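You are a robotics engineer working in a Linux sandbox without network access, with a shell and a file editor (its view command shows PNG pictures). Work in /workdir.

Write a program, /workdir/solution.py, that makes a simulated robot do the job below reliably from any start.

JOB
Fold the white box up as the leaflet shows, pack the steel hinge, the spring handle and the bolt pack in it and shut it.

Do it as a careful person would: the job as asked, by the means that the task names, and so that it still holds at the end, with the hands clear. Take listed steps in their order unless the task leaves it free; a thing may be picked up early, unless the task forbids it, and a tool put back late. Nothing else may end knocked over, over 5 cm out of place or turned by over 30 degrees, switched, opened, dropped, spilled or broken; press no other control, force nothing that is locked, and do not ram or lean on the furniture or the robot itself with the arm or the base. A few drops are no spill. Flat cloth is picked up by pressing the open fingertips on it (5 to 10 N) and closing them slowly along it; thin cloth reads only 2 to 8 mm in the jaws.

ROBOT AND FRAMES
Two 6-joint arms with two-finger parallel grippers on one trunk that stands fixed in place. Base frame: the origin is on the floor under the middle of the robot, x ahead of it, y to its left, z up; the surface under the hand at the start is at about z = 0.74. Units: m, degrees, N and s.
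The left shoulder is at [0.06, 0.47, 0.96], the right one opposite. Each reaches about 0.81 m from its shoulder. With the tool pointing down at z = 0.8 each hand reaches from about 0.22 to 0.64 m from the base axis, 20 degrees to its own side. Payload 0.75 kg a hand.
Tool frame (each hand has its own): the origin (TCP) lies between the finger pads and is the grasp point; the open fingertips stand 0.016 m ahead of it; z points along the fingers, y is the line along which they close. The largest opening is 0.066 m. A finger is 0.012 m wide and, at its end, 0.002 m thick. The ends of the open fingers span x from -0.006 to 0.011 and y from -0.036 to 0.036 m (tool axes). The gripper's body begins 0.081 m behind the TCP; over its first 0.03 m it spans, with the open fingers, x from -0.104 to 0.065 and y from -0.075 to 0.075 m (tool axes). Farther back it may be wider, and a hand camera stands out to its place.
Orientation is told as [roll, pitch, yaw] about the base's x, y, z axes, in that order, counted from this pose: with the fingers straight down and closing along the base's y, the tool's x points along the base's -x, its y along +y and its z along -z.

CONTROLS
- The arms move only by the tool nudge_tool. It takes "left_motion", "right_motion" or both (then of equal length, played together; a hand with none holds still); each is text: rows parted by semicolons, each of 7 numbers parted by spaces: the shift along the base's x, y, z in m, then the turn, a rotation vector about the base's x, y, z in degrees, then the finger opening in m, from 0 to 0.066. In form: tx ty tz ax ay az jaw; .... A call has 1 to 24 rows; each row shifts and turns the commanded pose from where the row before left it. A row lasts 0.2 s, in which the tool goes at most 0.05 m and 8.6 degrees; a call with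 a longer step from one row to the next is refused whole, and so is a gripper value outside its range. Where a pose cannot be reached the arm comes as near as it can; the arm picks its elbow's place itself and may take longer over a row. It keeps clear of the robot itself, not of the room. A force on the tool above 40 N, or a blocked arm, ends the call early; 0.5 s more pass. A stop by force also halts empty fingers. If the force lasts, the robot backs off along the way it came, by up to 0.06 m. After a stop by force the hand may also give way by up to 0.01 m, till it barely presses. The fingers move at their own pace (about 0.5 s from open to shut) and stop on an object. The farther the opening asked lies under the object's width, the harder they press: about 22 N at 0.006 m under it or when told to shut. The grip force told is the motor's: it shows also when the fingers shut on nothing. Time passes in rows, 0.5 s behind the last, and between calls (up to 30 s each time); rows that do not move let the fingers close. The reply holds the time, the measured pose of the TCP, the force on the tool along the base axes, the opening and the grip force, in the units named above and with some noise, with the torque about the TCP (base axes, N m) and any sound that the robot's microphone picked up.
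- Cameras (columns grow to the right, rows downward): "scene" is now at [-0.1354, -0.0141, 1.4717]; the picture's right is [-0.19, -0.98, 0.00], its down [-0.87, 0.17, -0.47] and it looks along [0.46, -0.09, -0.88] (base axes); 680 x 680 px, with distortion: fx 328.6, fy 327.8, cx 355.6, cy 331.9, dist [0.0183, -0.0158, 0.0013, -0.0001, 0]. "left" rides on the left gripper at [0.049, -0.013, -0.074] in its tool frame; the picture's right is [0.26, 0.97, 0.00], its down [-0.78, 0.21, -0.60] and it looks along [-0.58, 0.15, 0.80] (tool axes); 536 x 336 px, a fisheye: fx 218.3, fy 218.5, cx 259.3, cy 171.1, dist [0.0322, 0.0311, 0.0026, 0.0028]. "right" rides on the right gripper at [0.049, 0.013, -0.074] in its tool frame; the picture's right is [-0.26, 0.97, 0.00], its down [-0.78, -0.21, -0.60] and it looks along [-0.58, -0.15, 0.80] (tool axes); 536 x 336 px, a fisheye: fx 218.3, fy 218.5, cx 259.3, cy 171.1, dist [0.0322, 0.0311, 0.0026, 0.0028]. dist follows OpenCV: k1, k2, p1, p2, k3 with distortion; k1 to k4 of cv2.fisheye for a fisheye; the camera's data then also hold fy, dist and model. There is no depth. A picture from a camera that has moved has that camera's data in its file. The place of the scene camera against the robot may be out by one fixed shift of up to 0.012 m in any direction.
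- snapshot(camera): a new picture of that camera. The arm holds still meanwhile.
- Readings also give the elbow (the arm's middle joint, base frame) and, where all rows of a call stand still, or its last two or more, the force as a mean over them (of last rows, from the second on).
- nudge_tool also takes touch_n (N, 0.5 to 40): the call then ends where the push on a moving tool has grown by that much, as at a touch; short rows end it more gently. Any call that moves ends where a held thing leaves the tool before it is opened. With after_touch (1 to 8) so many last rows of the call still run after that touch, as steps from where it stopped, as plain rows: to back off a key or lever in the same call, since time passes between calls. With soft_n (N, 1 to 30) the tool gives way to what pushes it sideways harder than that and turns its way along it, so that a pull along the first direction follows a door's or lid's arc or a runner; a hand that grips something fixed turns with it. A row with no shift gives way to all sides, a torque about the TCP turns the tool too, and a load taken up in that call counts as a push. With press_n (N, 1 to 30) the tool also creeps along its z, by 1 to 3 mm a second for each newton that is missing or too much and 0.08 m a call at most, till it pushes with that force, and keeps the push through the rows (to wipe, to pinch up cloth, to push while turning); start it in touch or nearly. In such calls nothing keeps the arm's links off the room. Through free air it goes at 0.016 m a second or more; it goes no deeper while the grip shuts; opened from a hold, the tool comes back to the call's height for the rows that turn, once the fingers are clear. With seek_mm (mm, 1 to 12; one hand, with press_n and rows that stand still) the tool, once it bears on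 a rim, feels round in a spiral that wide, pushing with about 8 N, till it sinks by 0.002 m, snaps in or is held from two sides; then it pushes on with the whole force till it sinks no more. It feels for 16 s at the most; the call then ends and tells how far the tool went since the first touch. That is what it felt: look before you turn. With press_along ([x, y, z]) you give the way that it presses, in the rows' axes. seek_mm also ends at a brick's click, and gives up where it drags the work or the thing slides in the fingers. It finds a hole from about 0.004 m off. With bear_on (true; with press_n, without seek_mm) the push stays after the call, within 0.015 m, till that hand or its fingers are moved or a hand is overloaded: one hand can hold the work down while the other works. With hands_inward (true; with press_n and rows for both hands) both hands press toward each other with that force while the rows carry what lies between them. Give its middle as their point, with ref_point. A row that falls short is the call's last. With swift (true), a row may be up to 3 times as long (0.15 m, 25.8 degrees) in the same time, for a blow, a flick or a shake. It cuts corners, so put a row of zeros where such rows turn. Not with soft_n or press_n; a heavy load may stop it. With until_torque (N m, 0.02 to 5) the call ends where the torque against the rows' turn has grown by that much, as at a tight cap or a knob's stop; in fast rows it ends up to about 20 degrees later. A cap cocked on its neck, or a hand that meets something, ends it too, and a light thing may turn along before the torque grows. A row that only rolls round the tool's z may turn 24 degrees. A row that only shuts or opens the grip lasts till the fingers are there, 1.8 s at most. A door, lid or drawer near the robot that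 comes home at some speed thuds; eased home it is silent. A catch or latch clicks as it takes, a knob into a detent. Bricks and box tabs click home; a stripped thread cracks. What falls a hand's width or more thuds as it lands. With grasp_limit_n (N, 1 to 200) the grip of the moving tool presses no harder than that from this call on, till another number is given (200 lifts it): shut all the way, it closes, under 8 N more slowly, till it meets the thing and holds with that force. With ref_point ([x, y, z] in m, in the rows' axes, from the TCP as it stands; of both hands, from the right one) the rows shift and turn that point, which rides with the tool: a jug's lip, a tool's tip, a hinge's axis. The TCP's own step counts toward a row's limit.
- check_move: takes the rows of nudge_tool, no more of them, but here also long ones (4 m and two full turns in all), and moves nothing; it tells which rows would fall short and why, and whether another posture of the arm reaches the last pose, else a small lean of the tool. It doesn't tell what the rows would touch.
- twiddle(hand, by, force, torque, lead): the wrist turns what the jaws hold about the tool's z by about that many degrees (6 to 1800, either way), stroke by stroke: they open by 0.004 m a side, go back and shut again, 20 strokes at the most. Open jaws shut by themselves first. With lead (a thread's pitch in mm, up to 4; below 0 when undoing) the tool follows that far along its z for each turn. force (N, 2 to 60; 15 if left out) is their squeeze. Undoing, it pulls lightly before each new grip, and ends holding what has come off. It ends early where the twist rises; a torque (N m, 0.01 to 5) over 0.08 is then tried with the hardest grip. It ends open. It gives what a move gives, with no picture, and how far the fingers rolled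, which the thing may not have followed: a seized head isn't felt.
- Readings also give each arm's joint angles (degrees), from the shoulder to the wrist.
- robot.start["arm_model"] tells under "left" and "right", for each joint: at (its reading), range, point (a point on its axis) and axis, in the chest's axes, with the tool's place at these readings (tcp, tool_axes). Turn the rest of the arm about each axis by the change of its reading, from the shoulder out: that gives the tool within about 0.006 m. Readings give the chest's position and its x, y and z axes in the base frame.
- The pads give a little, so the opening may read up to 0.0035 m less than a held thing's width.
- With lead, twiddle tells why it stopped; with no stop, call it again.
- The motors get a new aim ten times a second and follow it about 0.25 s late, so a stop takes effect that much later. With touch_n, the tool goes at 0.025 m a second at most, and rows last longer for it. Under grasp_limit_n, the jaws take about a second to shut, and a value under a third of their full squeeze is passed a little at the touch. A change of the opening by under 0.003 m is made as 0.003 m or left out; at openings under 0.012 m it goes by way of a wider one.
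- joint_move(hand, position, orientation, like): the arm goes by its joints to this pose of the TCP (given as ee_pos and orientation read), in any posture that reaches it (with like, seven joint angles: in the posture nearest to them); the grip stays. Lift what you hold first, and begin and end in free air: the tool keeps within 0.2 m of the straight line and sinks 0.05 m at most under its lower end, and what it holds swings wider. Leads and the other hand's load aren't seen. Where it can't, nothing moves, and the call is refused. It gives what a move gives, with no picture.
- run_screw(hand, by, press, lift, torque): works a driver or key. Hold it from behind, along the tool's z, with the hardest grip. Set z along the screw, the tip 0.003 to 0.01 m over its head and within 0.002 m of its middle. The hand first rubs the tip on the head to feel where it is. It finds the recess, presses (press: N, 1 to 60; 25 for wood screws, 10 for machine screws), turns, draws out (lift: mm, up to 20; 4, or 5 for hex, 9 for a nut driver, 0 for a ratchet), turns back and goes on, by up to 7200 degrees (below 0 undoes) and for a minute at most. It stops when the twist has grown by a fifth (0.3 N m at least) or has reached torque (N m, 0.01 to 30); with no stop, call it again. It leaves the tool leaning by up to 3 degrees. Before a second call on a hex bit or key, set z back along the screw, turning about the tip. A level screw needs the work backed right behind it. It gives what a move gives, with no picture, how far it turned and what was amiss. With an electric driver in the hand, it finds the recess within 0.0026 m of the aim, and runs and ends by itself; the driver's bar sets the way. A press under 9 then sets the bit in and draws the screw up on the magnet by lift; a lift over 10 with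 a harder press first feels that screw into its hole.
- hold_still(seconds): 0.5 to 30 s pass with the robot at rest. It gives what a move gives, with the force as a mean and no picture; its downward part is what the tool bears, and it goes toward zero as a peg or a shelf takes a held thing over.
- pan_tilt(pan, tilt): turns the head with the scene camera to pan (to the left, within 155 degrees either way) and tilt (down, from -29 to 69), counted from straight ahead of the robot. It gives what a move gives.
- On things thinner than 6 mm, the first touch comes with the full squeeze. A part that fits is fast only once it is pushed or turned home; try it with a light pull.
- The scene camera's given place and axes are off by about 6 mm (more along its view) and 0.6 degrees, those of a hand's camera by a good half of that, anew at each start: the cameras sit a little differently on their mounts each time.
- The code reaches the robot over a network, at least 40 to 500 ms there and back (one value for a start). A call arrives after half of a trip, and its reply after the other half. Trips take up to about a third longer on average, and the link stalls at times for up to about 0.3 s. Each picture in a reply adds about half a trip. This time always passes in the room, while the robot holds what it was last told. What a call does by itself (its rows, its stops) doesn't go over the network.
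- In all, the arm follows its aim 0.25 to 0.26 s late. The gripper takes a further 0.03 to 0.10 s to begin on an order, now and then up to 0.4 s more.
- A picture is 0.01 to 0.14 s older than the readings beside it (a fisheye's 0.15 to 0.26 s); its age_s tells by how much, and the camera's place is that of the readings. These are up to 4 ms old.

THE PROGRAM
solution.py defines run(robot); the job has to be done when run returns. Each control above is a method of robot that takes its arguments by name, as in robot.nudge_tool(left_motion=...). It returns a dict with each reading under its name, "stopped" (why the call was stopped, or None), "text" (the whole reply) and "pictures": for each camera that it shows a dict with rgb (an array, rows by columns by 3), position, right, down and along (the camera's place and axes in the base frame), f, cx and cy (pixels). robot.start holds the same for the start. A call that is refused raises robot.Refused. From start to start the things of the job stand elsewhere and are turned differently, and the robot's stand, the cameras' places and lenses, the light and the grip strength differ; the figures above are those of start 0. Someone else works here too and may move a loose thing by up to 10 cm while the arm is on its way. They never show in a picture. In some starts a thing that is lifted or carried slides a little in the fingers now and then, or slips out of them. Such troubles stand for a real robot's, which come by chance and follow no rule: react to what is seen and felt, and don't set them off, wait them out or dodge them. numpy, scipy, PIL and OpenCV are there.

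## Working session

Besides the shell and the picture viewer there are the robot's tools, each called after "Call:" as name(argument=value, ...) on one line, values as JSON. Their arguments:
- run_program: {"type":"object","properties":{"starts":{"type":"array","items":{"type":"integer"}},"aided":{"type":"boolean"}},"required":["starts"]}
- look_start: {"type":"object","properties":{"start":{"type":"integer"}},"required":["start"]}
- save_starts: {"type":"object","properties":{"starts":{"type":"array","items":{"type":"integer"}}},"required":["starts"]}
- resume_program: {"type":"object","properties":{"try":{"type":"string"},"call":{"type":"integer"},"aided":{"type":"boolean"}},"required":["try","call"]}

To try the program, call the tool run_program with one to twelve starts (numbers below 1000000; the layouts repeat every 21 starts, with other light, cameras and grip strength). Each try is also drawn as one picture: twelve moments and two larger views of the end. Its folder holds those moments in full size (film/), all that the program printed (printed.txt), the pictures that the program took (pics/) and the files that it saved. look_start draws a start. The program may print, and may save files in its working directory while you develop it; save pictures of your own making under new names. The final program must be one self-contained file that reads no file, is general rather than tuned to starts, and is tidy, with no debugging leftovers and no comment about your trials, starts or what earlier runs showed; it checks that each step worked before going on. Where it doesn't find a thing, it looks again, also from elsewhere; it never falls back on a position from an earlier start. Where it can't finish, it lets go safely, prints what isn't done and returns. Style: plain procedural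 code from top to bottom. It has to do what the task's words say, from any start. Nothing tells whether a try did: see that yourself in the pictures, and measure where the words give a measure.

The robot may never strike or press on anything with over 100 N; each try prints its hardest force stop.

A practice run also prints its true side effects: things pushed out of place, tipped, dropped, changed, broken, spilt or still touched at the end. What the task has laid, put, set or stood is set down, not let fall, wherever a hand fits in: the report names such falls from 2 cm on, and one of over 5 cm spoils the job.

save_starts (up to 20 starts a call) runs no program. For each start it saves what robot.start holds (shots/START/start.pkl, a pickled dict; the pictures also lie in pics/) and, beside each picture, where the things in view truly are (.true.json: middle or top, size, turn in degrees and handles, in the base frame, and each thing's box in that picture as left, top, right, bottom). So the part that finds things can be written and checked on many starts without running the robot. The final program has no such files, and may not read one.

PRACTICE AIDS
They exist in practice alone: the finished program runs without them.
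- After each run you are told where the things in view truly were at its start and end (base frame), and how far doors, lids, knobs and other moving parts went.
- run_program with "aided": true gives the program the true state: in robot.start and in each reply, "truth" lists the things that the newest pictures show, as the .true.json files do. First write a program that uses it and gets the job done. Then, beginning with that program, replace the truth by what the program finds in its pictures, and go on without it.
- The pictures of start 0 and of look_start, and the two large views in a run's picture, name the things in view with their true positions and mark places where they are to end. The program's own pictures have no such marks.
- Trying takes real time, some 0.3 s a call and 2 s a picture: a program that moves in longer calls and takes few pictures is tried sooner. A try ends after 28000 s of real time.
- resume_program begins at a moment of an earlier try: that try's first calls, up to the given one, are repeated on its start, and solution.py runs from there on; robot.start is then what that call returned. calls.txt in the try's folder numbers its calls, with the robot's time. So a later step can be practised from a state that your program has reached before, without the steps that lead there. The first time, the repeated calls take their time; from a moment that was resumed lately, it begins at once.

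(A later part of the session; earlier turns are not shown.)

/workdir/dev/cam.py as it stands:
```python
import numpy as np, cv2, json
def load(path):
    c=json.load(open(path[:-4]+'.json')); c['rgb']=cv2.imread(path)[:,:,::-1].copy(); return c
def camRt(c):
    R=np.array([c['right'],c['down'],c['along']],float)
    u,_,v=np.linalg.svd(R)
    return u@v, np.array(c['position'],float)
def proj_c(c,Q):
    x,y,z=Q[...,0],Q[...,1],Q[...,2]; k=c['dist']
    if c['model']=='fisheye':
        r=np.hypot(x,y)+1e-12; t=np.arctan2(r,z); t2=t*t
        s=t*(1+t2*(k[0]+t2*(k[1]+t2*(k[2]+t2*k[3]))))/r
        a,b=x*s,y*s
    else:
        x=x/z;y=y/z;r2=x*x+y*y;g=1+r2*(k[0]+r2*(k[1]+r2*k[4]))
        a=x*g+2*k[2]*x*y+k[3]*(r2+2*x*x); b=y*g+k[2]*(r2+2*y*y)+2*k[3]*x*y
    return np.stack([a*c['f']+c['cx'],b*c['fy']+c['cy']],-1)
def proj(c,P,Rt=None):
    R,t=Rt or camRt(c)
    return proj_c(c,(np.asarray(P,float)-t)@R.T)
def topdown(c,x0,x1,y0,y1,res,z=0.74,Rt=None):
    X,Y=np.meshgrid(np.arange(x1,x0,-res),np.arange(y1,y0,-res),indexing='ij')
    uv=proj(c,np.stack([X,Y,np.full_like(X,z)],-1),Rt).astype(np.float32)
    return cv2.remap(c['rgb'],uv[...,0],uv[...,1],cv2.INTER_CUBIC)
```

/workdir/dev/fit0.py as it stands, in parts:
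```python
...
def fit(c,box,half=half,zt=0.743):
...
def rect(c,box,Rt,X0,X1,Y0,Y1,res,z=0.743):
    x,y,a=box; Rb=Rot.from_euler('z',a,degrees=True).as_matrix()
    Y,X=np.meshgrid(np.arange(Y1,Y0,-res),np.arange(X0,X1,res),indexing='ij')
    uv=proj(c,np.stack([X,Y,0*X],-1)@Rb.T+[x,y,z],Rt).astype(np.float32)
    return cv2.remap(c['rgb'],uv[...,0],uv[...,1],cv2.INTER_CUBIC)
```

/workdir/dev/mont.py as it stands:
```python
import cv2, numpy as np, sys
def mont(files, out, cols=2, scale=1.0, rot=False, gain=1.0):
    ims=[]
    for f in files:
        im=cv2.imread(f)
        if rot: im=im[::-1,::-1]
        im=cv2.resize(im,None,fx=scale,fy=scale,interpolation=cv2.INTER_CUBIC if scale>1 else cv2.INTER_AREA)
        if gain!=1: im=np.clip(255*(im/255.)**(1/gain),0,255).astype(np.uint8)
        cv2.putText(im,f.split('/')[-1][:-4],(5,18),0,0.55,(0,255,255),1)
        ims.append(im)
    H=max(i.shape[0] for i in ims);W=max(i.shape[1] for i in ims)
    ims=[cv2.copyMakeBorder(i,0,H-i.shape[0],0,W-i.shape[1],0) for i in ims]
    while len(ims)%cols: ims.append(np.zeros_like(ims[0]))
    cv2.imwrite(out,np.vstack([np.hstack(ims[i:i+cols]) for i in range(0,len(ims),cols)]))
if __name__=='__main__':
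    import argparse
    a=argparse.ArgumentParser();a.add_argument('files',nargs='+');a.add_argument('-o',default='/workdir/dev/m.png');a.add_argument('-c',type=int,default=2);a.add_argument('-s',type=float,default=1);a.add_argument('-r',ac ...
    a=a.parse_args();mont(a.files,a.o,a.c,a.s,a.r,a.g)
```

Call:
run_program(starts=[0], aided=true)

```text
start 0: the program ran to its end; ended at 22 s after 19 calls; force stops 0; side effects: none; picture: runs/004_start0/film.png
truly, at the start (base frame, m): white box middle [0.38, -0.182, 0.741], turned 129.0 degrees; steel hinge middle [0.465, 0.036, 0.749], turned -128.0 degrees; white box inside top [0.378, -0.183, 0.743], turned 129.0 degrees; spring handle middle [0.573, 0.006, 0.752], turned -145.0 degrees; bolt pack middle [0.629, -0.087, 0.75], turned -159.0 degrees; white box right front ear middle [0.393, -0.026, 0.741], turned to -0.0 degrees (shut 90.0, open 0.0); leaflet middle [0.538, -0.493, 0.873], turned -141.0 degrees; white box left side middle [0.45, -0.27, 0.741], turned to -0.0 degrees (shut 90.0, open 0.0); white box left back ear middle [0.366, -0.337, 0.741], turned to 0.0 degrees (shut 90.0, open 0.0); white box inner wall middle [0.511, -0.077, 0.741], turned to -0.0 degrees (shut 90.0, open 0.0); white box left front ear middle [0.534, -0.203, 0.741], turned to -0.0 degrees (shut 90.0, open 0.0); white box wall top middle [0.488, -0.095, 0.741], turned to -0.0 degrees (shut 90.0, open 0.0); white box back wall middle [0.295, -0.249, 0.741], turned to -0.0 degrees (shut 90.0, open 0.0); white box right side middle [0.309, -0.093, 0.741], turned to -0.0 degrees (shut 90.0, open 0.0); white box left lid wing middle [0.276, -0.396, 0.741], turned to 0.0 degrees (shut 90.0, open 0.0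); white box front wall middle [0.464, -0.114, 0.741], turned to -0.0 degrees (shut 90.0, open 0.0)
truly, at the end (base frame, m): white box middle [0.38, -0.182, 0.741], turned 129.0 degrees; steel hinge middle [0.465, 0.036, 0.749], turned -128.0 degrees; white box inside top [0.378, -0.183, 0.743], turned 129.0 degrees; spring handle middle [0.573, 0.006, 0.752], turned -145.0 degrees; bolt pack middle [0.629, -0.087, 0.75], turned -159.0 degrees; white box back wall middle [0.295, -0.249, 0.741], turned to -0.0 degrees (shut 90.0, open 0.0); white box left back ear middle [0.366, -0.337, 0.741], turned to 0.0 degrees (shut 90.0, open 0.0); white box left side middle [0.45, -0.27, 0.741], turned to -0.0 degrees (shut 90.0, open 0.0); white box lid middle [0.215, -0.313, 0.741], turned to 0.0 degrees (shut 90.0, open 0.0); white box left lid wing middle [0.276, -0.396, 0.741], turned to 0.0 degrees (shut 90.0, open 0.0); white box right back ear middle [0.225, -0.16, 0.741], turned to 0.0 degrees (shut 90.0, open 0.0); white box right side middle [0.309, -0.093, 0.741], turned to -0.0 degrees (shut 90.0, open 0.0); white box front wall middle [0.464, -0.114, 0.741], turned to -0.0 degrees (shut 90.0, open 0.0); white box left front ear middle [0.534, -0.203, 0.741], turned to -0.0 degrees (shut 90.0, open 0.0); leaflet middle [0.538, -0.493, 0.873], turned -141.0 degrees; white box wall top middle [0.488, -0.095, 0.741], turned to -0.0 degrees (shut 90.0, open 0.0)
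truly, parts that move: white box right front ear turns from 90 (shut) to 0 (open) degrees: -0 at the start, -0 to -0 on the way, -0 at the end; white box left side turns from 90 (shut) to 0 (open) degrees: -0 at the start, -0 to -0 on the way, -0 at the end; white box left back ear turns from 90 (shut) to 0 (open) degrees: 0 at the start, 0 to 0 on the way, 0 at the end; white box inner wall turns from 90 (shut) to 0 (open) degrees: -0 at the start, -0 to -0 on the way, -0 at the end; white box left front ear turns from 90 (shut) to 0 (open) degrees: -0 at the start, -0 to -0 on the way, -0 at the end; white box wall top turns from 90 (shut) to 0 (open) degrees: -0 at the start, -0 to -0 on the way, -0 at the end; white box back wall turns from 90 (shut) to 0 (open) degrees: -0 at the start, -0 to -0 on the way, -0 at the end; white box right side turns from 90 (shut) to 0 (open) degrees: -0 at the start, -0 to -0 on the way, -0 at the end
GO left [0.35 0.3  1.  ] None [0.3504, 0.299, 1.0026] [0.0, 0.4, 0.2] []
GO right [ 0.52067369 -0.06970167  0.843     ] None [0.4945, -0.1455, 0.8923] [-1.4, 14.5, 26.7] ['right hand out of reach, approached as far as the arm can: row 7 (row 7: the arm is stretched; short by 0.024 m and 3.0 degrees)']
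GO right [ 0.47686844 -0.14305765  0.943     ] None [0.4531, -0.2161, 0.9828] [-1.1, 15.1, 26.7] []
GO right [ 0.51121523 -0.15402568  0.823     ] None [0.4831, -0.2291, 0.87] [-0.3, 4.2, -31.1] []
GO right [ 0.45499923 -0.14772004  0.833     ] None [0.4336, -0.2269, 0.8731] [1.4, -7.7, -140.3] ['right hand out of reach, approached as far as the arm can: row 15 (row 15: joint 6 at its end (1 is at the shoulder); short by 0.002 m and 3.0 degrees)']
GO right [ 0.37993316 -0.24603121  0.843     ] None [0.3552, -0.3218, 0.8919] [1.1, -7.3, -140.8] []
GO right [ 0.3126823  -0.33810358  0.813     ] None [0.2908, -0.4132, 0.8668] [1.0, -6.8, -140.8] []
GO right [ 0.31261546 -0.40213478  0.803     ] None [0.2915, -0.4784, 0.8549] [0.6, -6.0, -100.7] []
GO right [ 0.43299635 -0.28044484  0.823     ] None [0.4077, -0.3629, 0.8734] [0.8, 4.3, -53.1] []
GO right [ 0.38  -0.182  0.993] None [0.3626, -0.262, 1.0347] [-0.7, 14.2, -53.1] []
```

```bash
cd /workdir/dev; python3 - <<'EOF'
from fit0 import *
import glob
box=(0.38,-0.182,38.6)
ims=[]
for p in sorted(glob.glob('../runs/004_start0/pics/*right.png'))+sorted(glob.glob('../runs/002_start0/pics/*right.png'))[4:]+sorted(glob.glob('../runs/003_start0/pics/*right.png'))[6:]+['../runs/002_start0/pics/016_left.png']:
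    c=load(p); Rt,q,n,m=fit(c,box)
    print(p[8:],np.round(np.degrees(q[:3]),1),np.round(q[3:]*1000,1),n,round(m,2))
    im=rect(c,box,Rt,-0.35,0.22,-0.16,0.16,0.0012)[:,:,::-1].copy()
    for sg in (1,-1):
        for x,y in half*[1,sg]: cv2.circle(im,(int(round((x+0.35)/0.0012)),int(round((0.16-y)/0.0012))),1,(0,0,255),-1)
    cv2.putText(im,p[8:11]+p[-14:-9],(5,18),0,0.55,(0,255,255),1)
    ims.append(im)
while len(ims)%3: ims.append(ims[0]*0)
cv2.imwrite('m.png',np.vstack([np.hstack(ims[i:i+3]) for i in range(0,len(ims),3)]))
EOF
```

```text
004_start0/pics/000_right.png [ 0.5  0.7 -0.2] [ 1.7 -2.4  0. ] 119 0.05
004_start0/pics/003_right.png [-1.3 -0.2 -0.5] [-5.5  2.3  4. ] 90 0.12
004_start0/pics/006_right.png [ 0.5  1.  -0.1] [ 4.9 -4.   1.6] 120 0.03
004_start0/pics/008_right.png [-0.5  1.2 -0.5] [ 5.2 -0.   3.3] 128 0.41
004_start0/pics/011_right.png [-1.   0.5 -0.5] [ 4.7 -0.9  3.2] 83 0.03
004_start0/pics/013_right.png [ 6.   3.7 -3.7] [  9.4 -36.2 -26. ] 83 0.32
004_start0/pics/015_right.png [-5.8 12.9  0.2] [ 44.9  23.5 -18.9] 54 0.36
004_start0/pics/018_right.png [0.1 8.4 0.7] [  7.6   0.5 -37.6] 23 0.28
004_start0/pics/020_right.png [ 0.3  2.  -0.9] [ 8.4 -0.7  4.2] 107 0.35
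004_start0/pics/022_right.png [-1.7  0.6 -1.1] [5.  8.5 1.9] 126 0.29
002_start0/pics/009_right.png [-0.7  0.8 -0.6] [7.2 3.5 5.5] 171 0.07
002_start0/pics/011_right.png [-2.9 -6.1 -1.2] [-30.2  20.6  19.2] 80 0.43
003_start0/pics/016_right.png [-4.3  7.3 -5.2] [ 27.1   3.6 -22.1] 68 0.78
003_start0/pics/019_right.png [-1.4  0.4 -0.4] [3.4 1.4 4. ] 79 0.4
003_start0/pics/021_right.png [-0.5  4.8 -0.8] [15.4 -6.4 -2.6] 53 0.47
002_start0/pics/016_left.png [ 0.6 -0.5 -3.1] [-6.4  2.5 -8.6] 107 0.27
```

View /workdir/dev/m.png

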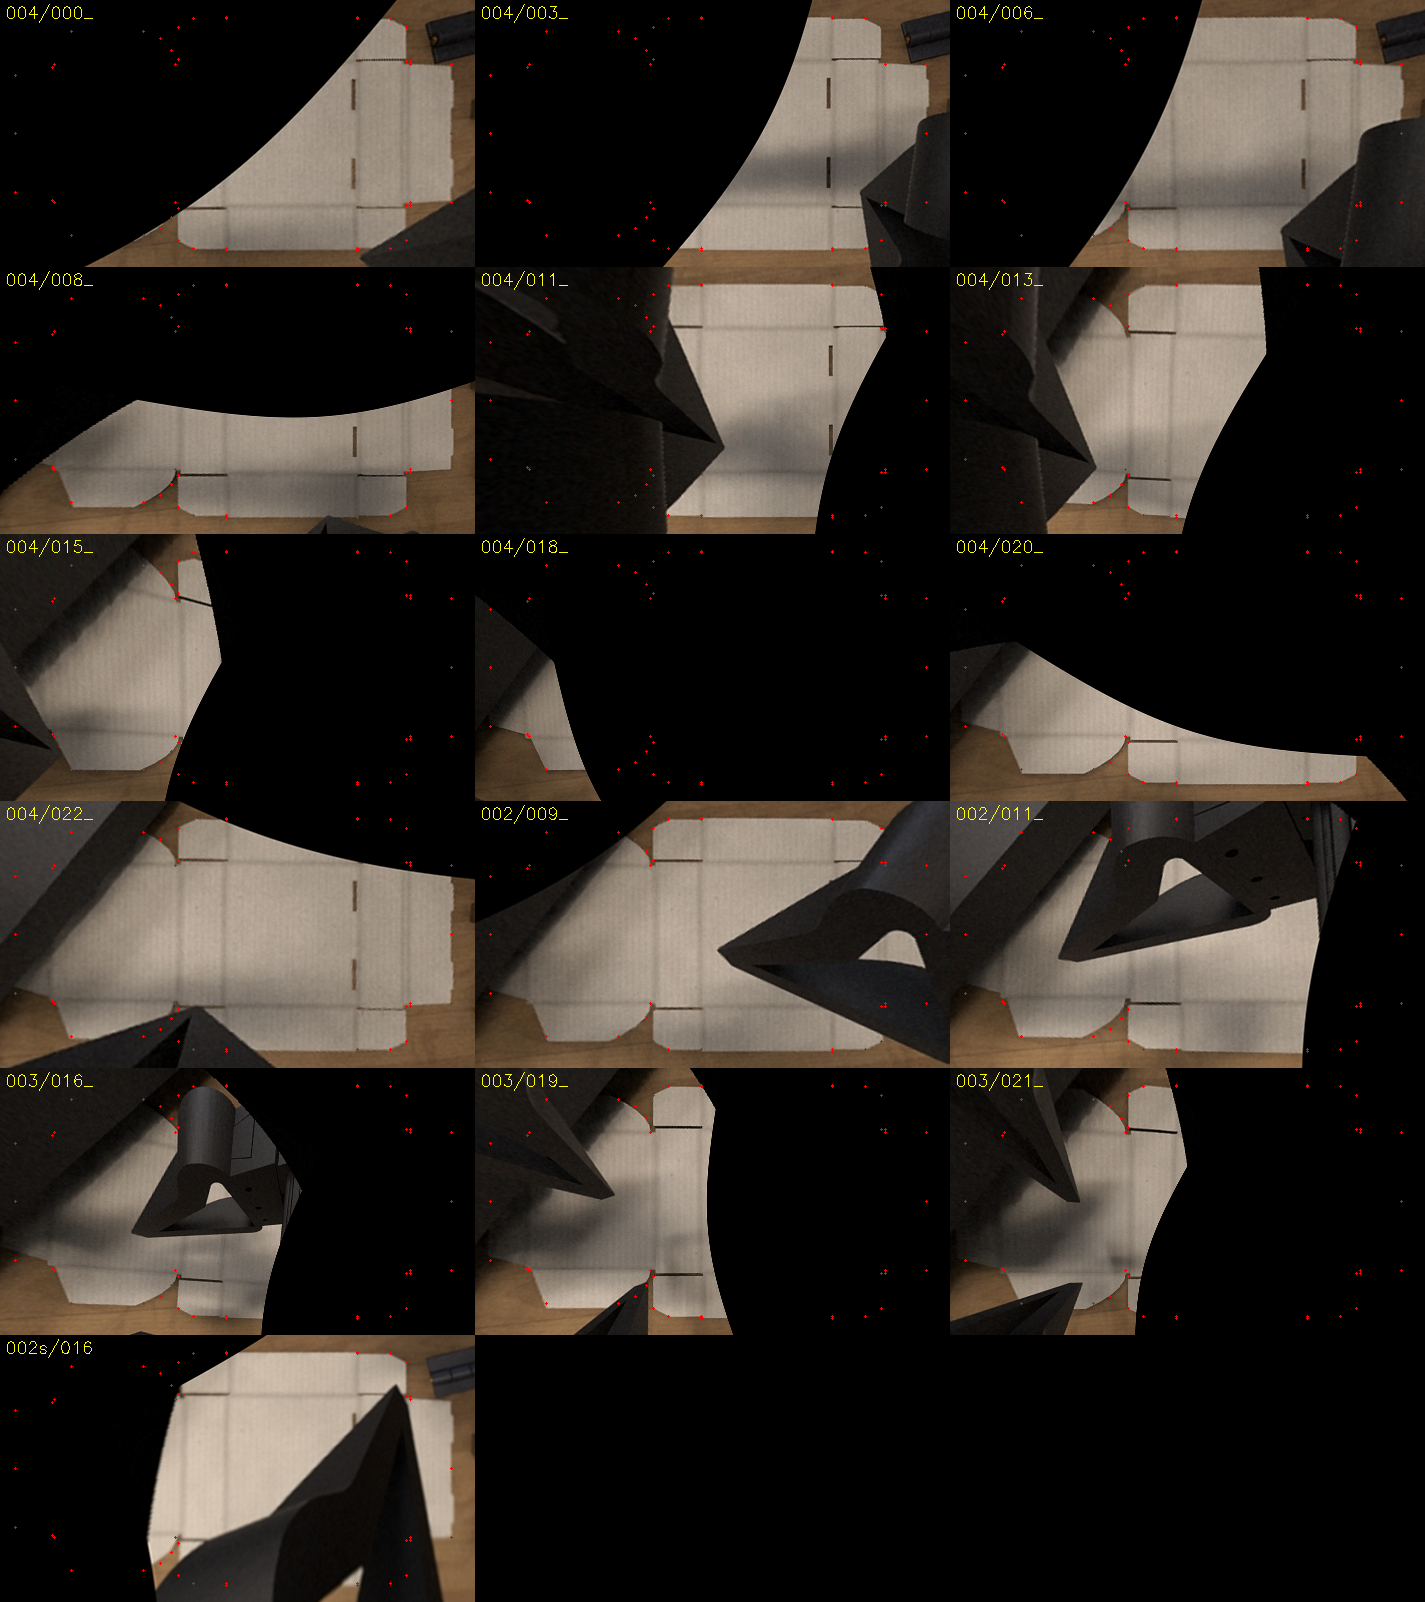

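```bash
cd /workdir/dev; python3 - <<'EOF'
from fit0 import *
import fit0
half=np.array([(191.5,0),(191.5,82),(141.5,84.5),(134.5,86.5),(136.8,89),(136.8,128),(118,138),(78.3,138),(78.3,139.5),(-78.3,139.5),(-78.3,138),(-118,138),(-136.8,128),(-136.8,89.5),(-140,83),(-146,100),(-165,116),(-190,127),(-264,127),(-283,83),(-287.5,80),(-331.5,70),(-331.5,0)])/1000
box=(0.38,-0.182,38.6)
ims=[]
for p,rg in [('../runs/004_start0/pics/022_right.png',(-0.35,0.21,-0.15,0.15)),('../runs/004_start0/pics/008_right.png',(-0.35,0.21,-0.15,0.0)),('../runs/004_start0/pics/006_right.png',(-0.35,0.21,-0.02,0.15))]:
    c=load(p); Rt,q,n,m=fit(c,box,half)
    print(p[8:],np.round(np.degrees(q[:3]),1),np.round(q[3:]*1000,1),n,round(m,2))
    res=0.0004
    im=rect(c,box,Rt,*rg,res)[:,:,::-1].copy()
    im=np.clip(im*1.3,0,255).astype(np.uint8)
    for sg in (1,-1):
        for x,y in half*[1,sg]: cv2.circle(im,(int(round((x-rg[0])/res)),int(round((rg[3]-y)/res))),2,(0,0,255),-1)
    for x in (81.5,134.5,141.5,-81.5,-134.5,-287.5):
        for y in (-60,-20,20,60): cv2.circle(im,(int(round((x/1000-rg[0])/res)),int(round((rg[3]-y/1000)/res))),2,(255,0,0),-1)
    ims.append(im)
cv2.imwrite('m.png',np.vstack(ims))
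EOF
```

```text
004_start0/pics/022_right.png [-0.8  2.4 -0.6] [20.1  1.8  1.6] 126 0.04
004_start0/pics/008_right.png [-0.4  1.4 -0.5] [ 5.8 -0.4  3.6] 129 0.44
004_start0/pics/006_right.png [ 0.1  0.4 -0.1] [ 1.7 -0.8  2.8] 121 0.03
```

View /workdir/dev/m.png

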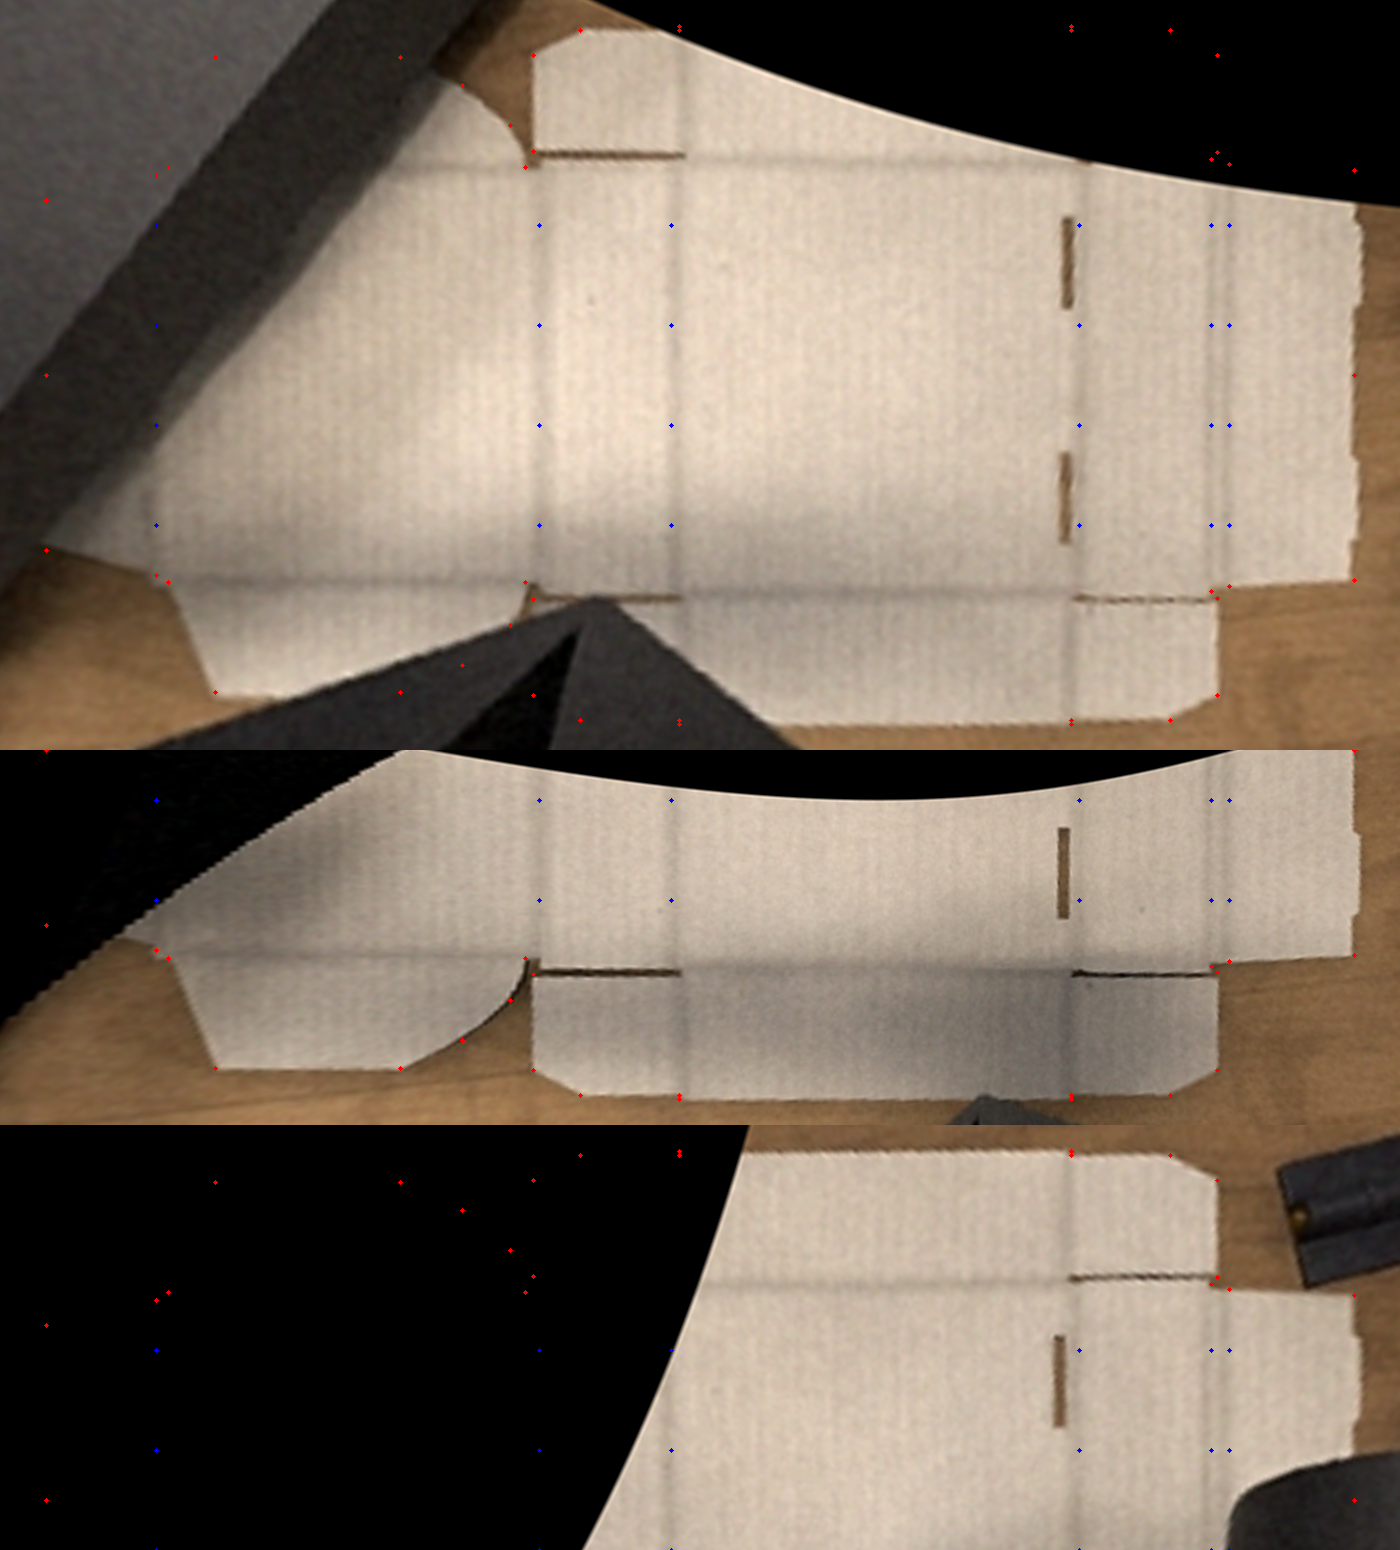

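```bash
cd /workdir
cat > dev/core.py <<'EOF'
import json
import cv2
import numpy as np
from scipy.spatial.transform import Rotation as Rot

HANDS = ('left', 'right')
R_DOWN = np.diag([-1.0, 1.0, -1.0])
SHOULDER = {'left': np.array([0.06, 0.47, 0.96]), 'right': np.array([0.06, -0.47, 0.96])}
UPPER, FORE, WRIST = 0.306, 0.300, 0.200
TIP = 0.016
S = {}

def unit(v):
    v = np.asarray(v, float)
    return v / np.linalg.norm(v)

def rot(axis, deg):
    return Rot.from_rotvec(unit(axis) * np.radians(deg)).as_matrix()

def rz(deg):
    return rot([0, 0, 1], deg)

def reading(hand, rep=None):
    rep = rep or S['last']
    R = Rot.from_euler('xyz', rep[hand + '_orientation'], degrees=True).as_matrix() @ R_DOWN
    return np.array(rep[hand + '_ee_pos'], float), R

def ik(hand, p, R):
    w = p - WRIST * R[:, 2] - SHOULDER[hand]
    d = np.linalg.norm(w)
    az = np.arctan2(w[1], w[0])
    dd = min(d, UPPER + FORE - 1e-4)
    a = np.arccos((UPPER ** 2 + dd ** 2 - FORE ** 2) / (2 * UPPER * dd))
    b = np.arccos((UPPER ** 2 + FORE ** 2 - dd ** 2) / (2 * UPPER * FORE))
    up = np.pi / 2 - np.arctan2(w[2], np.hypot(w[0], w[1])) - a
    pitch = up + np.pi / 2 - b
    M = Rot.from_euler('ZY', [az, pitch]).as_matrix().T @ np.c_[R[:, 2], R[:, 1], -R[:, 0]]
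    q5 = np.arctan2(M[1, 0], -M[2, 0]); q6 = np.arccos(np.clip(M[0, 0], -1, 1)); q7 = np.arctan2(M[0, 1], M[0, 2])
    s = 1 if hand == 'right' else -1
    q2 = np.degrees(up) - 11.31
    return np.array([s * np.degrees(az), q2, np.degrees(pitch) + 90 - q2, s * np.degrees(q5), np.degrees(q6), s * np.degrees(q7)]), d

def tool(az, tilt, jaw_az):
    """fingers lean by tilt with the tips toward az; jaw_az is the heading of tool y before leaning"""
    return rot([np.sin(np.radians(az)), -np.cos(np.radians(az)), 0], tilt) @ rz(jaw_az - 90) @ R_DOWN

def begin(robot):
    S['robot'] = robot; S['last'] = robot.start
    S['cmd'] = {h: reading(h) + (0.066,) for h in HANDS}

def move(step=0.035, turn=8.0, rest=0, **kw):
    paths = {h: kw.pop(h) for h in HANDS if h in kw}
    for h in paths:
        if isinstance(paths[h], tuple): paths[h] = [paths[h]]
    cur = {h: S['cmd'][h] for h in paths}
    poses = {h: [] for h in paths}
    for k in range(max(len(v) for v in paths.values())):
        n = 1; seg = {}
        for h in paths:
            p, R, j = paths[h][min(k, len(paths[h]) - 1)]
            rv = Rot.from_matrix(R @ cur[h][1].T).as_rotvec()
            seg[h] = (np.asarray(p, float), R, j, rv)
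            n = max(n, int(np.ceil(np.linalg.norm(p - cur[h][0]) / step - 1e-6)), int(np.ceil(np.degrees(np.linalg.norm(rv)) / turn - 1e-6)))
        for h in paths:
            p, R, j, rv = seg[h]
            for i in range(1, n + 1):
                poses[h].append((cur[h][0] + (p - cur[h][0]) * i / n, Rot.from_rotvec(rv * i / n).as_matrix() @ cur[h][1], j))
            cur[h] = (p, R, j)
    for h in paths: poses[h] += [poses[h][-1]] * rest
    total = len(next(iter(poses.values())))
    for i in range(0, total, 24):
        args = dict(kw)
        for h in paths:
            rows = []; a = S['cmd'][h]
            for b in poses[h][i:i + 24]:
                rows.append(' '.join('%.5f' % v for v in [*(b[0] - a[0]), *Rot.from_matrix(b[1] @ a[1].T).as_rotvec(degrees=True), b[2]]))
                a = b
            args[h + '_motion'] = '; '.join(rows); S['cmd'][h] = a
        rep = S['last'] = S['robot'].nudge_tool(**args)
        odd = [l for l in rep['text'].split('\n') if not l.startswith(('clock', 'left_', 'right_', 'chest', 'head')) and 'joints allow' not in l]
        if odd: print('   !!', rep['stopped'], odd)
        if rep['stopped'] or 'out of reach' in rep['text']:
            for h in paths: S['cmd'][h] = reading(h) + (S['cmd'][h][2],)
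            return False
    return True

def snap(c):
    r = S['robot'].snapshot(camera=c)
    if 'truth' in r: S['truth'] = r['truth']
    return r['pictures'][c]

T = {}
def truth(rep=None):
    for t in (rep or S['last']).get('truth', []): T[t['name'].replace('white box ', '')] = t
    return T

SHORT = {'right side': 'RS', 'left side': 'LS', 'right front ear': 'RF', 'left front ear': 'LF', 'right back ear': 'RB', 'left back ear': 'LB', 'front wall': 'FW', 'wall top': 'WT', 'inner wall': 'IW', 'back wall': 'BW', 'lid': 'LID', 'left lid wing': 'LW', 'right lid wing': 'RW', 'lid flap': 'FL'}
def true_box():
    t = truth()['white box']
    return np.array([t['centre'][0], t['centre'][1], 0.74]), t['yaw'] - 90.0

def log(tag, hands=HANDS):
    t = truth(); c, a = true_box(); r = S['last']
    s = '%-8s t%.0f box %.0f %.0f z%.0f a%.0f tl%s |' % (tag, r['clock'], c[0] * 1000, c[1] * 1000, t['white box']['centre'][2] * 1000 - 741, a, t['white box']['tilt'])
    s += ' '.join('%s%.0f' % (v, t[k]['now']) for k, v in SHORT.items() if k in t and abs(t[k]['now']) > 0.9)
    for h in hands:
        p, R = reading(h); pc, Rc, _ = S['cmd'][h]
        f = lambda v: ','.join('%.0f' % x for x in v)
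        s += ' | %s tip %s e %s F %s' % (h[0], f(rz(-a) @ (p + TIP * R[:, 2] - c) * 1000), f(rz(-a) @ (p - pc) * 1000), f(rz(-a) @ r[h + '_contact_force']))
    print(s)

def at(x, y, z, az, tilt, jaw_az, jaw=0.0):
    """pose with the fingertips' middle at box place (mm)"""
    c, a = S['box']
    R = tool(az + a, tilt, jaw_az + a)
    return (c + rz(a) @ np.array([x, y, z]) / 1000 - TIP * R[:, 2], R, jaw)

def shift(h, d, jaw=None):
    p, R, j = S['cmd'][h]
    return (p + rz(S['box'][1]) @ np.array(d) / 1000, R, j if jaw is None else jaw)
EOF
cat > dev/mk.sh <<'EOF'
#!/bin/bash
cd /workdir/dev; cat "$@" > ../solution.py; python3 -m py_compile ../solution.py && echo built
EOF
chmod +x dev/mk.sh
cat > dev/e1.py <<'EOF'

def run(robot):
    begin(robot); S['box'] = true_box()
    for h in HANDS: print(h, ik(h, *reading(h)), robot.start[h + '_joint angles'])
    Rr = lambda x, y, z: at(x, y, z, 45, 25, 90)
    L = lambda x, y, z: at(x, y, z, -90, 35, 90 - 0)
    for p in (L(30, 150, 0), L(30, 60, 40)): print(ik('left', *p[:2]))
    L = lambda x, y, z: at(x, y, z, -90, 35, 0)
    for p in (L(30, 150, 0), L(30, 60, 40)): print(ik('left', *p[:2]))
    move(right=Rr(-30, -40, 100), left=L(30, 160, 120)); log('pre')
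    move(right=Rr(-30, -40, 20), left=L(30, 160, 20)); log('low')
    move(right=Rr(-30, -40, -20), touch_n=5, step=0.004); log('rtouch')
    move(right=shift('right', [0, 0, -6])); log('rpress')
    move(left=L(30, 160, -20), touch_n=3, step=0.004); log('ltouch')
    snap('left'); snap('scene')
    z0 = (reading('left')[0] + TIP * reading('left')[1][:, 2])[2] * 1000 - 740
    move(left=L(30, 160, z0 - 1), step=0.004); log('l0')
    for y in (150, 144, 140, 136, 132, 128):
        move(left=L(30, y, z0 - 1), step=0.004); log('y%d' % y)
    snap('left')
    for th, r in [(10, 42), (20, 42), (30, 42), (45, 42), (60, 40), (75, 40), (90, 40), (60, 60)]:
        move(left=L(30, 86.5 + r * np.cos(np.radians(th)), z0 + r * np.sin(np.radians(th))), step=0.004); log('th%d' % th)
    snap('left'); snap('scene')
    for top in (110, 130, 150, 165):
        move(left=L(30, 86.5 + 40, z0 + 40)); 
        move(left=[L(30, 86.5 + 40 * np.cos(np.radians(th)), z0 + 40 * np.sin(np.radians(th))) for th in range(60, top + 1, 5)], step=0.01); log('top%d' % top)
        move(left=[L(30, 86.5 + 40 * np.cos(np.radians(th)), z0 + 40 * np.sin(np.radians(th))) for th in range(top, 30, -10)], step=0.01); log('back')
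    S['last'] = robot.hold_still(seconds=10); log('wait')
    snap('scene')
EOF
dev/mk.sh core.py e1.py
```

```text
built
```

Call:
run_program(starts=[5], aided=true)

```text
start 5: the program ran to its end; ended at 69 s after 39 calls; force stops 0; side effects: kit box is still touched; picture: runs/005_start5/film.png
truly, at the start (base frame, m): white box middle [0.398, -0.147, 0.742], turned 136.0 degrees; steel hinge middle [0.549, 0.127, 0.749], turned -122.0 degrees; white box inside top [0.397, -0.148, 0.743], turned 136.0 degrees; spring handle middle [0.584, 0.012, 0.752], turned -151.0 degrees; bolt pack middle [0.63, -0.174, 0.75], turned -111.0 degrees; white box left back ear middle [0.404, -0.303, 0.741], turned to 0.0 degrees (shut 90.0, open 0.0); white box left side middle [0.479, -0.226, 0.742], turned to 0.0 degrees (shut 90.0, open 0.0); white box back wall middle [0.322, -0.225, 0.741], turned to 0.0 degrees (shut 90.0, open 0.0); white box left lid wing middle [0.322, -0.372, 0.741], turned to 0.0 degrees (shut 90.0, open 0.0); leaflet middle [0.504, -0.495, 0.873], turned -136.0 degrees; white box lid middle [0.251, -0.298, 0.741], turned to 0.0 degrees (shut 90.0, open 0.0); white box right front ear middle [0.392, 0.009, 0.742], turned to -0.0 degrees (shut 90.0, open 0.0); white box right side middle [0.317, -0.068, 0.742], turned to -0.0 degrees (shut 90.0, open 0.0); white box left front ear middle [0.554, -0.149, 0.742], turned to -0.0 degrees (shut 90.0, open 0.0); white box right back ear middle [0.242, -0.145, 0.741], turned to 0.0 degrees (shut 90.0, open 0.0); white box front wall middle [0.474, -0.07, 0.742], turned to -0.0 degrees (shut 90.0, open 0.0)
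truly, at the end (base frame, m): white box middle [0.399, -0.147, 0.741], turned 136.0 degrees; steel hinge middle [0.549, 0.127, 0.749], turned -122.0 degrees; white box inside top [0.397, -0.148, 0.743], turned 136.0 degrees; spring handle middle [0.584, 0.013, 0.752], turned -151.0 degrees; bolt pack middle [0.63, -0.174, 0.75], turned -111.0 degrees; white box right side middle [0.317, -0.068, 0.741], turned to -0.0 degrees (shut 90.0, open 0.0); white box left side middle [0.48, -0.226, 0.742], turned to 0.0 degrees (shut 90.0, open 0.0); white box right front ear middle [0.393, 0.009, 0.741], turned to -0.0 degrees (shut 90.0, open 0.0); white box back wall middle [0.323, -0.224, 0.741], turned to 0.0 degrees (shut 90.0, open 0.0); white box left back ear middle [0.404, -0.302, 0.742], turned to 0.0 degrees (shut 90.0, open 0.0); white box front wall middle [0.474, -0.069, 0.742], turned to 0.0 degrees (shut 90.0, open 0.0); white box right back ear middle [0.243, -0.145, 0.742], turned to 0.0 degrees (shut 90.0, open 0.0); white box left front ear middle [0.554, -0.148, 0.742], turned to -0.0 degrees (shut 90.0, open 0.0); white box wall top middle [0.495, -0.048, 0.742], turned to 0.0 degrees (shut 90.0, open 0.0); white box inner wall middle [0.515, -0.027, 0.742], turned to -0.0 degrees (shut 90.0, open 0.0); white box lid middle [0.251, -0.298, 0.741], turned to -0.0 degrees (shut 90.0, open 0.0)
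truly, parts that move: white box left back ear turns from 90 (shut) to 0 (open) degrees: 0 at the start, 0 to 0 on the way, 0 at the end; white box left side turns from 90 (shut) to 0 (open) degrees: 0 at the start, 0 to 0 on the way, 0 at the end; white box back wall turns from 90 (shut) to 0 (open) degrees: 0 at the start, 0 to 0 on the way, 0 at the end; white box left lid wing turns from 90 (shut) to 0 (open) degrees: 0 at the start, 0 to 0 on the way, 0 at the end; white box lid turns from 90 (shut) to 0 (open) degrees: 0 at the start, 0 to 0 on the way, -0 at the end; white box right front ear turns from 90 (shut) to 0 (open) degrees: -0 at the start, -0 to -0 on the way, -0 at the end; white box right side turns from 90 (shut) to 0 (open) degrees: -0 at the start, -0 to -0 on the way, -0 at the end; white box left front ear turns from 90 (shut) to 0 (open) degrees: -0 at the start, -0 to -0 on the way, -0 at the end
e -2,-1,8 F 2,4,4 | r tip -31,-39,3 e 0,0,6 F 1,0,1
y144     t12 box 398 -147 z0 a46 tl0 | | l tip 28,144,20 e -2,-0,9 F 2,5,2 | r tip -31,-39,3 e 0,0,6 F 0,0,1
y140     t12 box 398 -147 z0 a46 tl0 | | l tip 28,139,19 e -2,-1,8 F 2,4,2 | r tip -31,-39,3 e 0,0,6 F -1,-0,1
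y136     t13 box 399 -147 z0 a46 tl0 | | l tip 27,136,20 e -2,-1,8 F 3,4,3 | r tip -31,-38,3 e 0,0,6 F 0,1,1
y132     t14 box 399 -147 z0 a46 tl0 | | l tip 27,132,21 e -2,-1,9 F 2,5,1 | r tip -31,-38,3 e 0,0,6 F -0,-0,1
y128     t15 box 399 -147 z0 a46 tl0 | | l tip 27,128,19 e -2,-1,8 F 3,4,1 | r tip -31,-38,3 e 0,0,6 F -1,-0,1
th10     t16 box 399 -147 z0 a46 tl0 | | l tip 28,129,18 e -1,1,-1 F 0,1,-3 | r tip -31,-38,3 e 0,0,6 F -0,-0,1
th20     t17 box 399 -147 z0 a46 tl0 | | l tip 29,130,18 e -0,3,-8 F -0,-0,-3 | r tip -31,-38,3 e 0,0,6 F -1,-0,1
th30     t18 box 399 -147 z0 a46 tl0 | | l tip 29,128,24 e -0,4,-9 F 0,-0,-4 | r tip -31,-38,3 e 0,0,6 F -1,-1,-1
th45     t20 box 399 -147 z0 a46 tl0 | | l tip 28,120,33 e -1,3,-9 F -1,0,-4 | r tip -31,-38,3 e 0,0,6 F 1,-0,-0
th60     t21 box 399 -147 z0 a46 tl0 | | l tip 27,108,45 e -2,1,-2 F 1,3,-2 | r tip -31,-38,3 e 0,0,6 F -0,-0,0
th75     t22 box 399 -147 z0 a46 tl0 | | l tip 26,97,57 e -3,-0,6 F 2,6,1 | r tip -31,-38,3 e 0,0,6 F -0,0,1
th90     t23 box 399 -147 z0 a46 tl0 | | l tip 26,86,59 e -3,-1,7 F 3,7,1 | r tip -31,-38,3 e 0,0,6 F -0,0,0
th60     t26 box 399 -147 z0 a46 tl0 | | l tip 30,116,58 e 1,-2,-6 F -4,-7,-4 | r tip -31,-38,3 e 0,0,6 F -1,0,-1
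top110   t30 box 399 -147 z0 a46 tl0 | | l tip 27,73,55 e -2,-0,5 F 2,8,1 | r tip -31,-38,3 e 0,0,6 F 0,-0,0
back     t32 box 399 -147 z0 a46 tl0 | | l tip 31,116,32 e 2,-1,-6 F -4,-7,-4 | r tip -31,-38,3 e 0,0,6 F 0,0,2
top130   t37 box 399 -147 z0 a46 tl0 | | l tip 26,60,49 e -3,-2,6 F 3,7,2 | r tip -31,-38,3 e 0,0,6 F -1,0,-1
back     t40 box 399 -147 z0 a46 tl0 | | l tip 32,117,32 e 3,-1,-6 F -3,-7,-5 | r tip -31,-38,3 e 0,0,6 F 0,-1,0
top150   t45 box 399 -147 z0 a46 tl0 | | l tip 28,52,38 e -1,-0,6 F 4,7,2 | r tip -31,-38,3 e 0,0,6 F -0,1,0
back     t48 box 399 -147 z0 a46 tl0 | | l tip 32,117,32 e 2,-1,-6 F -3,-7,-4 | r tip -31,-38,3 e 0,0,6 F -0,0,0
top165   t55 box 399 -147 z0 a46 tl0 | | l tip 28,49,27 e -1,1,4 F 3,7,3 | r tip -31,-38,3 e 0,0,6 F 0,-0,0
back     t58 box 399 -147 z0 a46 tl0 | | l tip 32,119,28 e 3,-1,-7 F -4,-6,-4 | r tip -31,-38,3 e 0,0,6 F 0,-0,1
wait     t69 box 399 -147 z0 a46 tl0 | | l tip 32,119,30 e 2,-1,-5 F -1,-5,-3 | r tip -31,-38,3 e 0,0,6 F -0,0,0
```

```bash
cd /workdir; head -20 runs/005_start5/printed.txt | cut -c1-330; P=runs/005_start5/pics; ls $P/*.png; python3 dev/mont.py $(ls $P/*left.png | tail -n +2|head -2) -r -s 1.2 -g 1.3
```

```text
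left (array([ 6.20594431e+01,  2.58137323e+01,  5.76237374e+01, -7.41402251e-02,
        9.75446571e+01,  6.17471968e+01]), np.float64(0.5571805646071923)) [62.0, 25.9, 0.0, 57.6, 0.0, 97.5, 61.7]
right (array([ 3.03312756e+01,  8.80277060e+00,  9.02420152e+01, -8.19023696e-02,
        8.18116196e+01,  3.01404923e+01]), np.float64(0.4678486469717814)) [30.3, 8.9, 0.0, 90.1, -0.1, 81.9, 30.1]
(array([ 68.22849706,  41.20418939,  98.63879918, -61.36917741,
        15.55558781, 170.69642891]), np.float64(0.4383977200247872))
(array([ 64.1528995 ,  48.40856677,  73.22893658, -25.46435166,
        27.36243477, 129.65714431]), np.float64(0.5196732131625572))
(array([ 68.22849706,  41.20418939,  98.63879918, -61.36917741,
        15.55558781,  80.69642891]), np.float64(0.4383977200247872))
(array([ 64.1528995 ,  48.40856677,  73.22893658, -25.46435166,
        27.36243477,  39.65714431]), np.float64(0.5196732131625572))
pre      t2 box 398 -147 z1 a46 tl0 | | l tip 31,161,125 e 1,1,5 F -0,-1,2 | r tip -30,-38,105 e -0,2,5 F 0,0,2
low      t3 box 398 -147 z1 a46 tl0 | | l tip 32,162,26 e 2,2,6 F -0,-1,2 | r tip -30,-39,24 e -0,1,4 F 1,-1,2
   !! stopped in row 8 (right hand): the force on the tool changed by as much as was asked; the commanded pose now lies on the row's line, as far along as the tool got ["stopped in row 8 (right hand): the force on the tool changed by as much as was asked; the commanded pose now lies on the row's line, as far along as the tool go
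rtouch   t6 box 398 -147 z0 a46 tl0 | | l tip 32,162,25 e 2,2,5 F 0,1,-1 | r tip -31,-39,3 e 0,0,0 F 1,1,2
rpress   t6 box 398 -147 z0 a46 tl0 | | l tip 32,162,25 e 2,2,5 F 0,2,0 | r tip -31,-39,3 e 0,0,6 F 0,-1,4
   !! stopped in row 5 (left hand): the force on the tool changed by as much as was asked; the commanded pose now lies on the row's line, as far along as the tool got ["stopped in row 5 (left hand): the force on the tool changed by as much as was asked; the commanded pose now lies on the row's line, as far along as the tool got"
ltouch   t8 box 398 -147 z0 a46 tl0 | | l tip 32,164,12 e 0,0,0 F 0,-1,-3 | r tip -31,-39,3 e 0,0,6 F -0,-1,2
l0       t9 box 398 -147 z0 a46 tl0 | | l tip 31,159,18 e 1,-1,6 F 2,3,2 | r tip -31,-39,3 e 0,0,6 F 0,-0,2
runs/005_start5/pics/000_left.png
runs/005_start5/pics/000_right.png
runs/005_start5/pics/000_scene.png
runs/005_start5/pics/007_left.png
runs/005_start5/pics/008_scene.png
runs/005_start5/pics/017_left.png
runs/005_start5/pics/028_left.png
runs/005_start5/pics/029_scene.png
runs/005_start5/pics/048_scene.png
```

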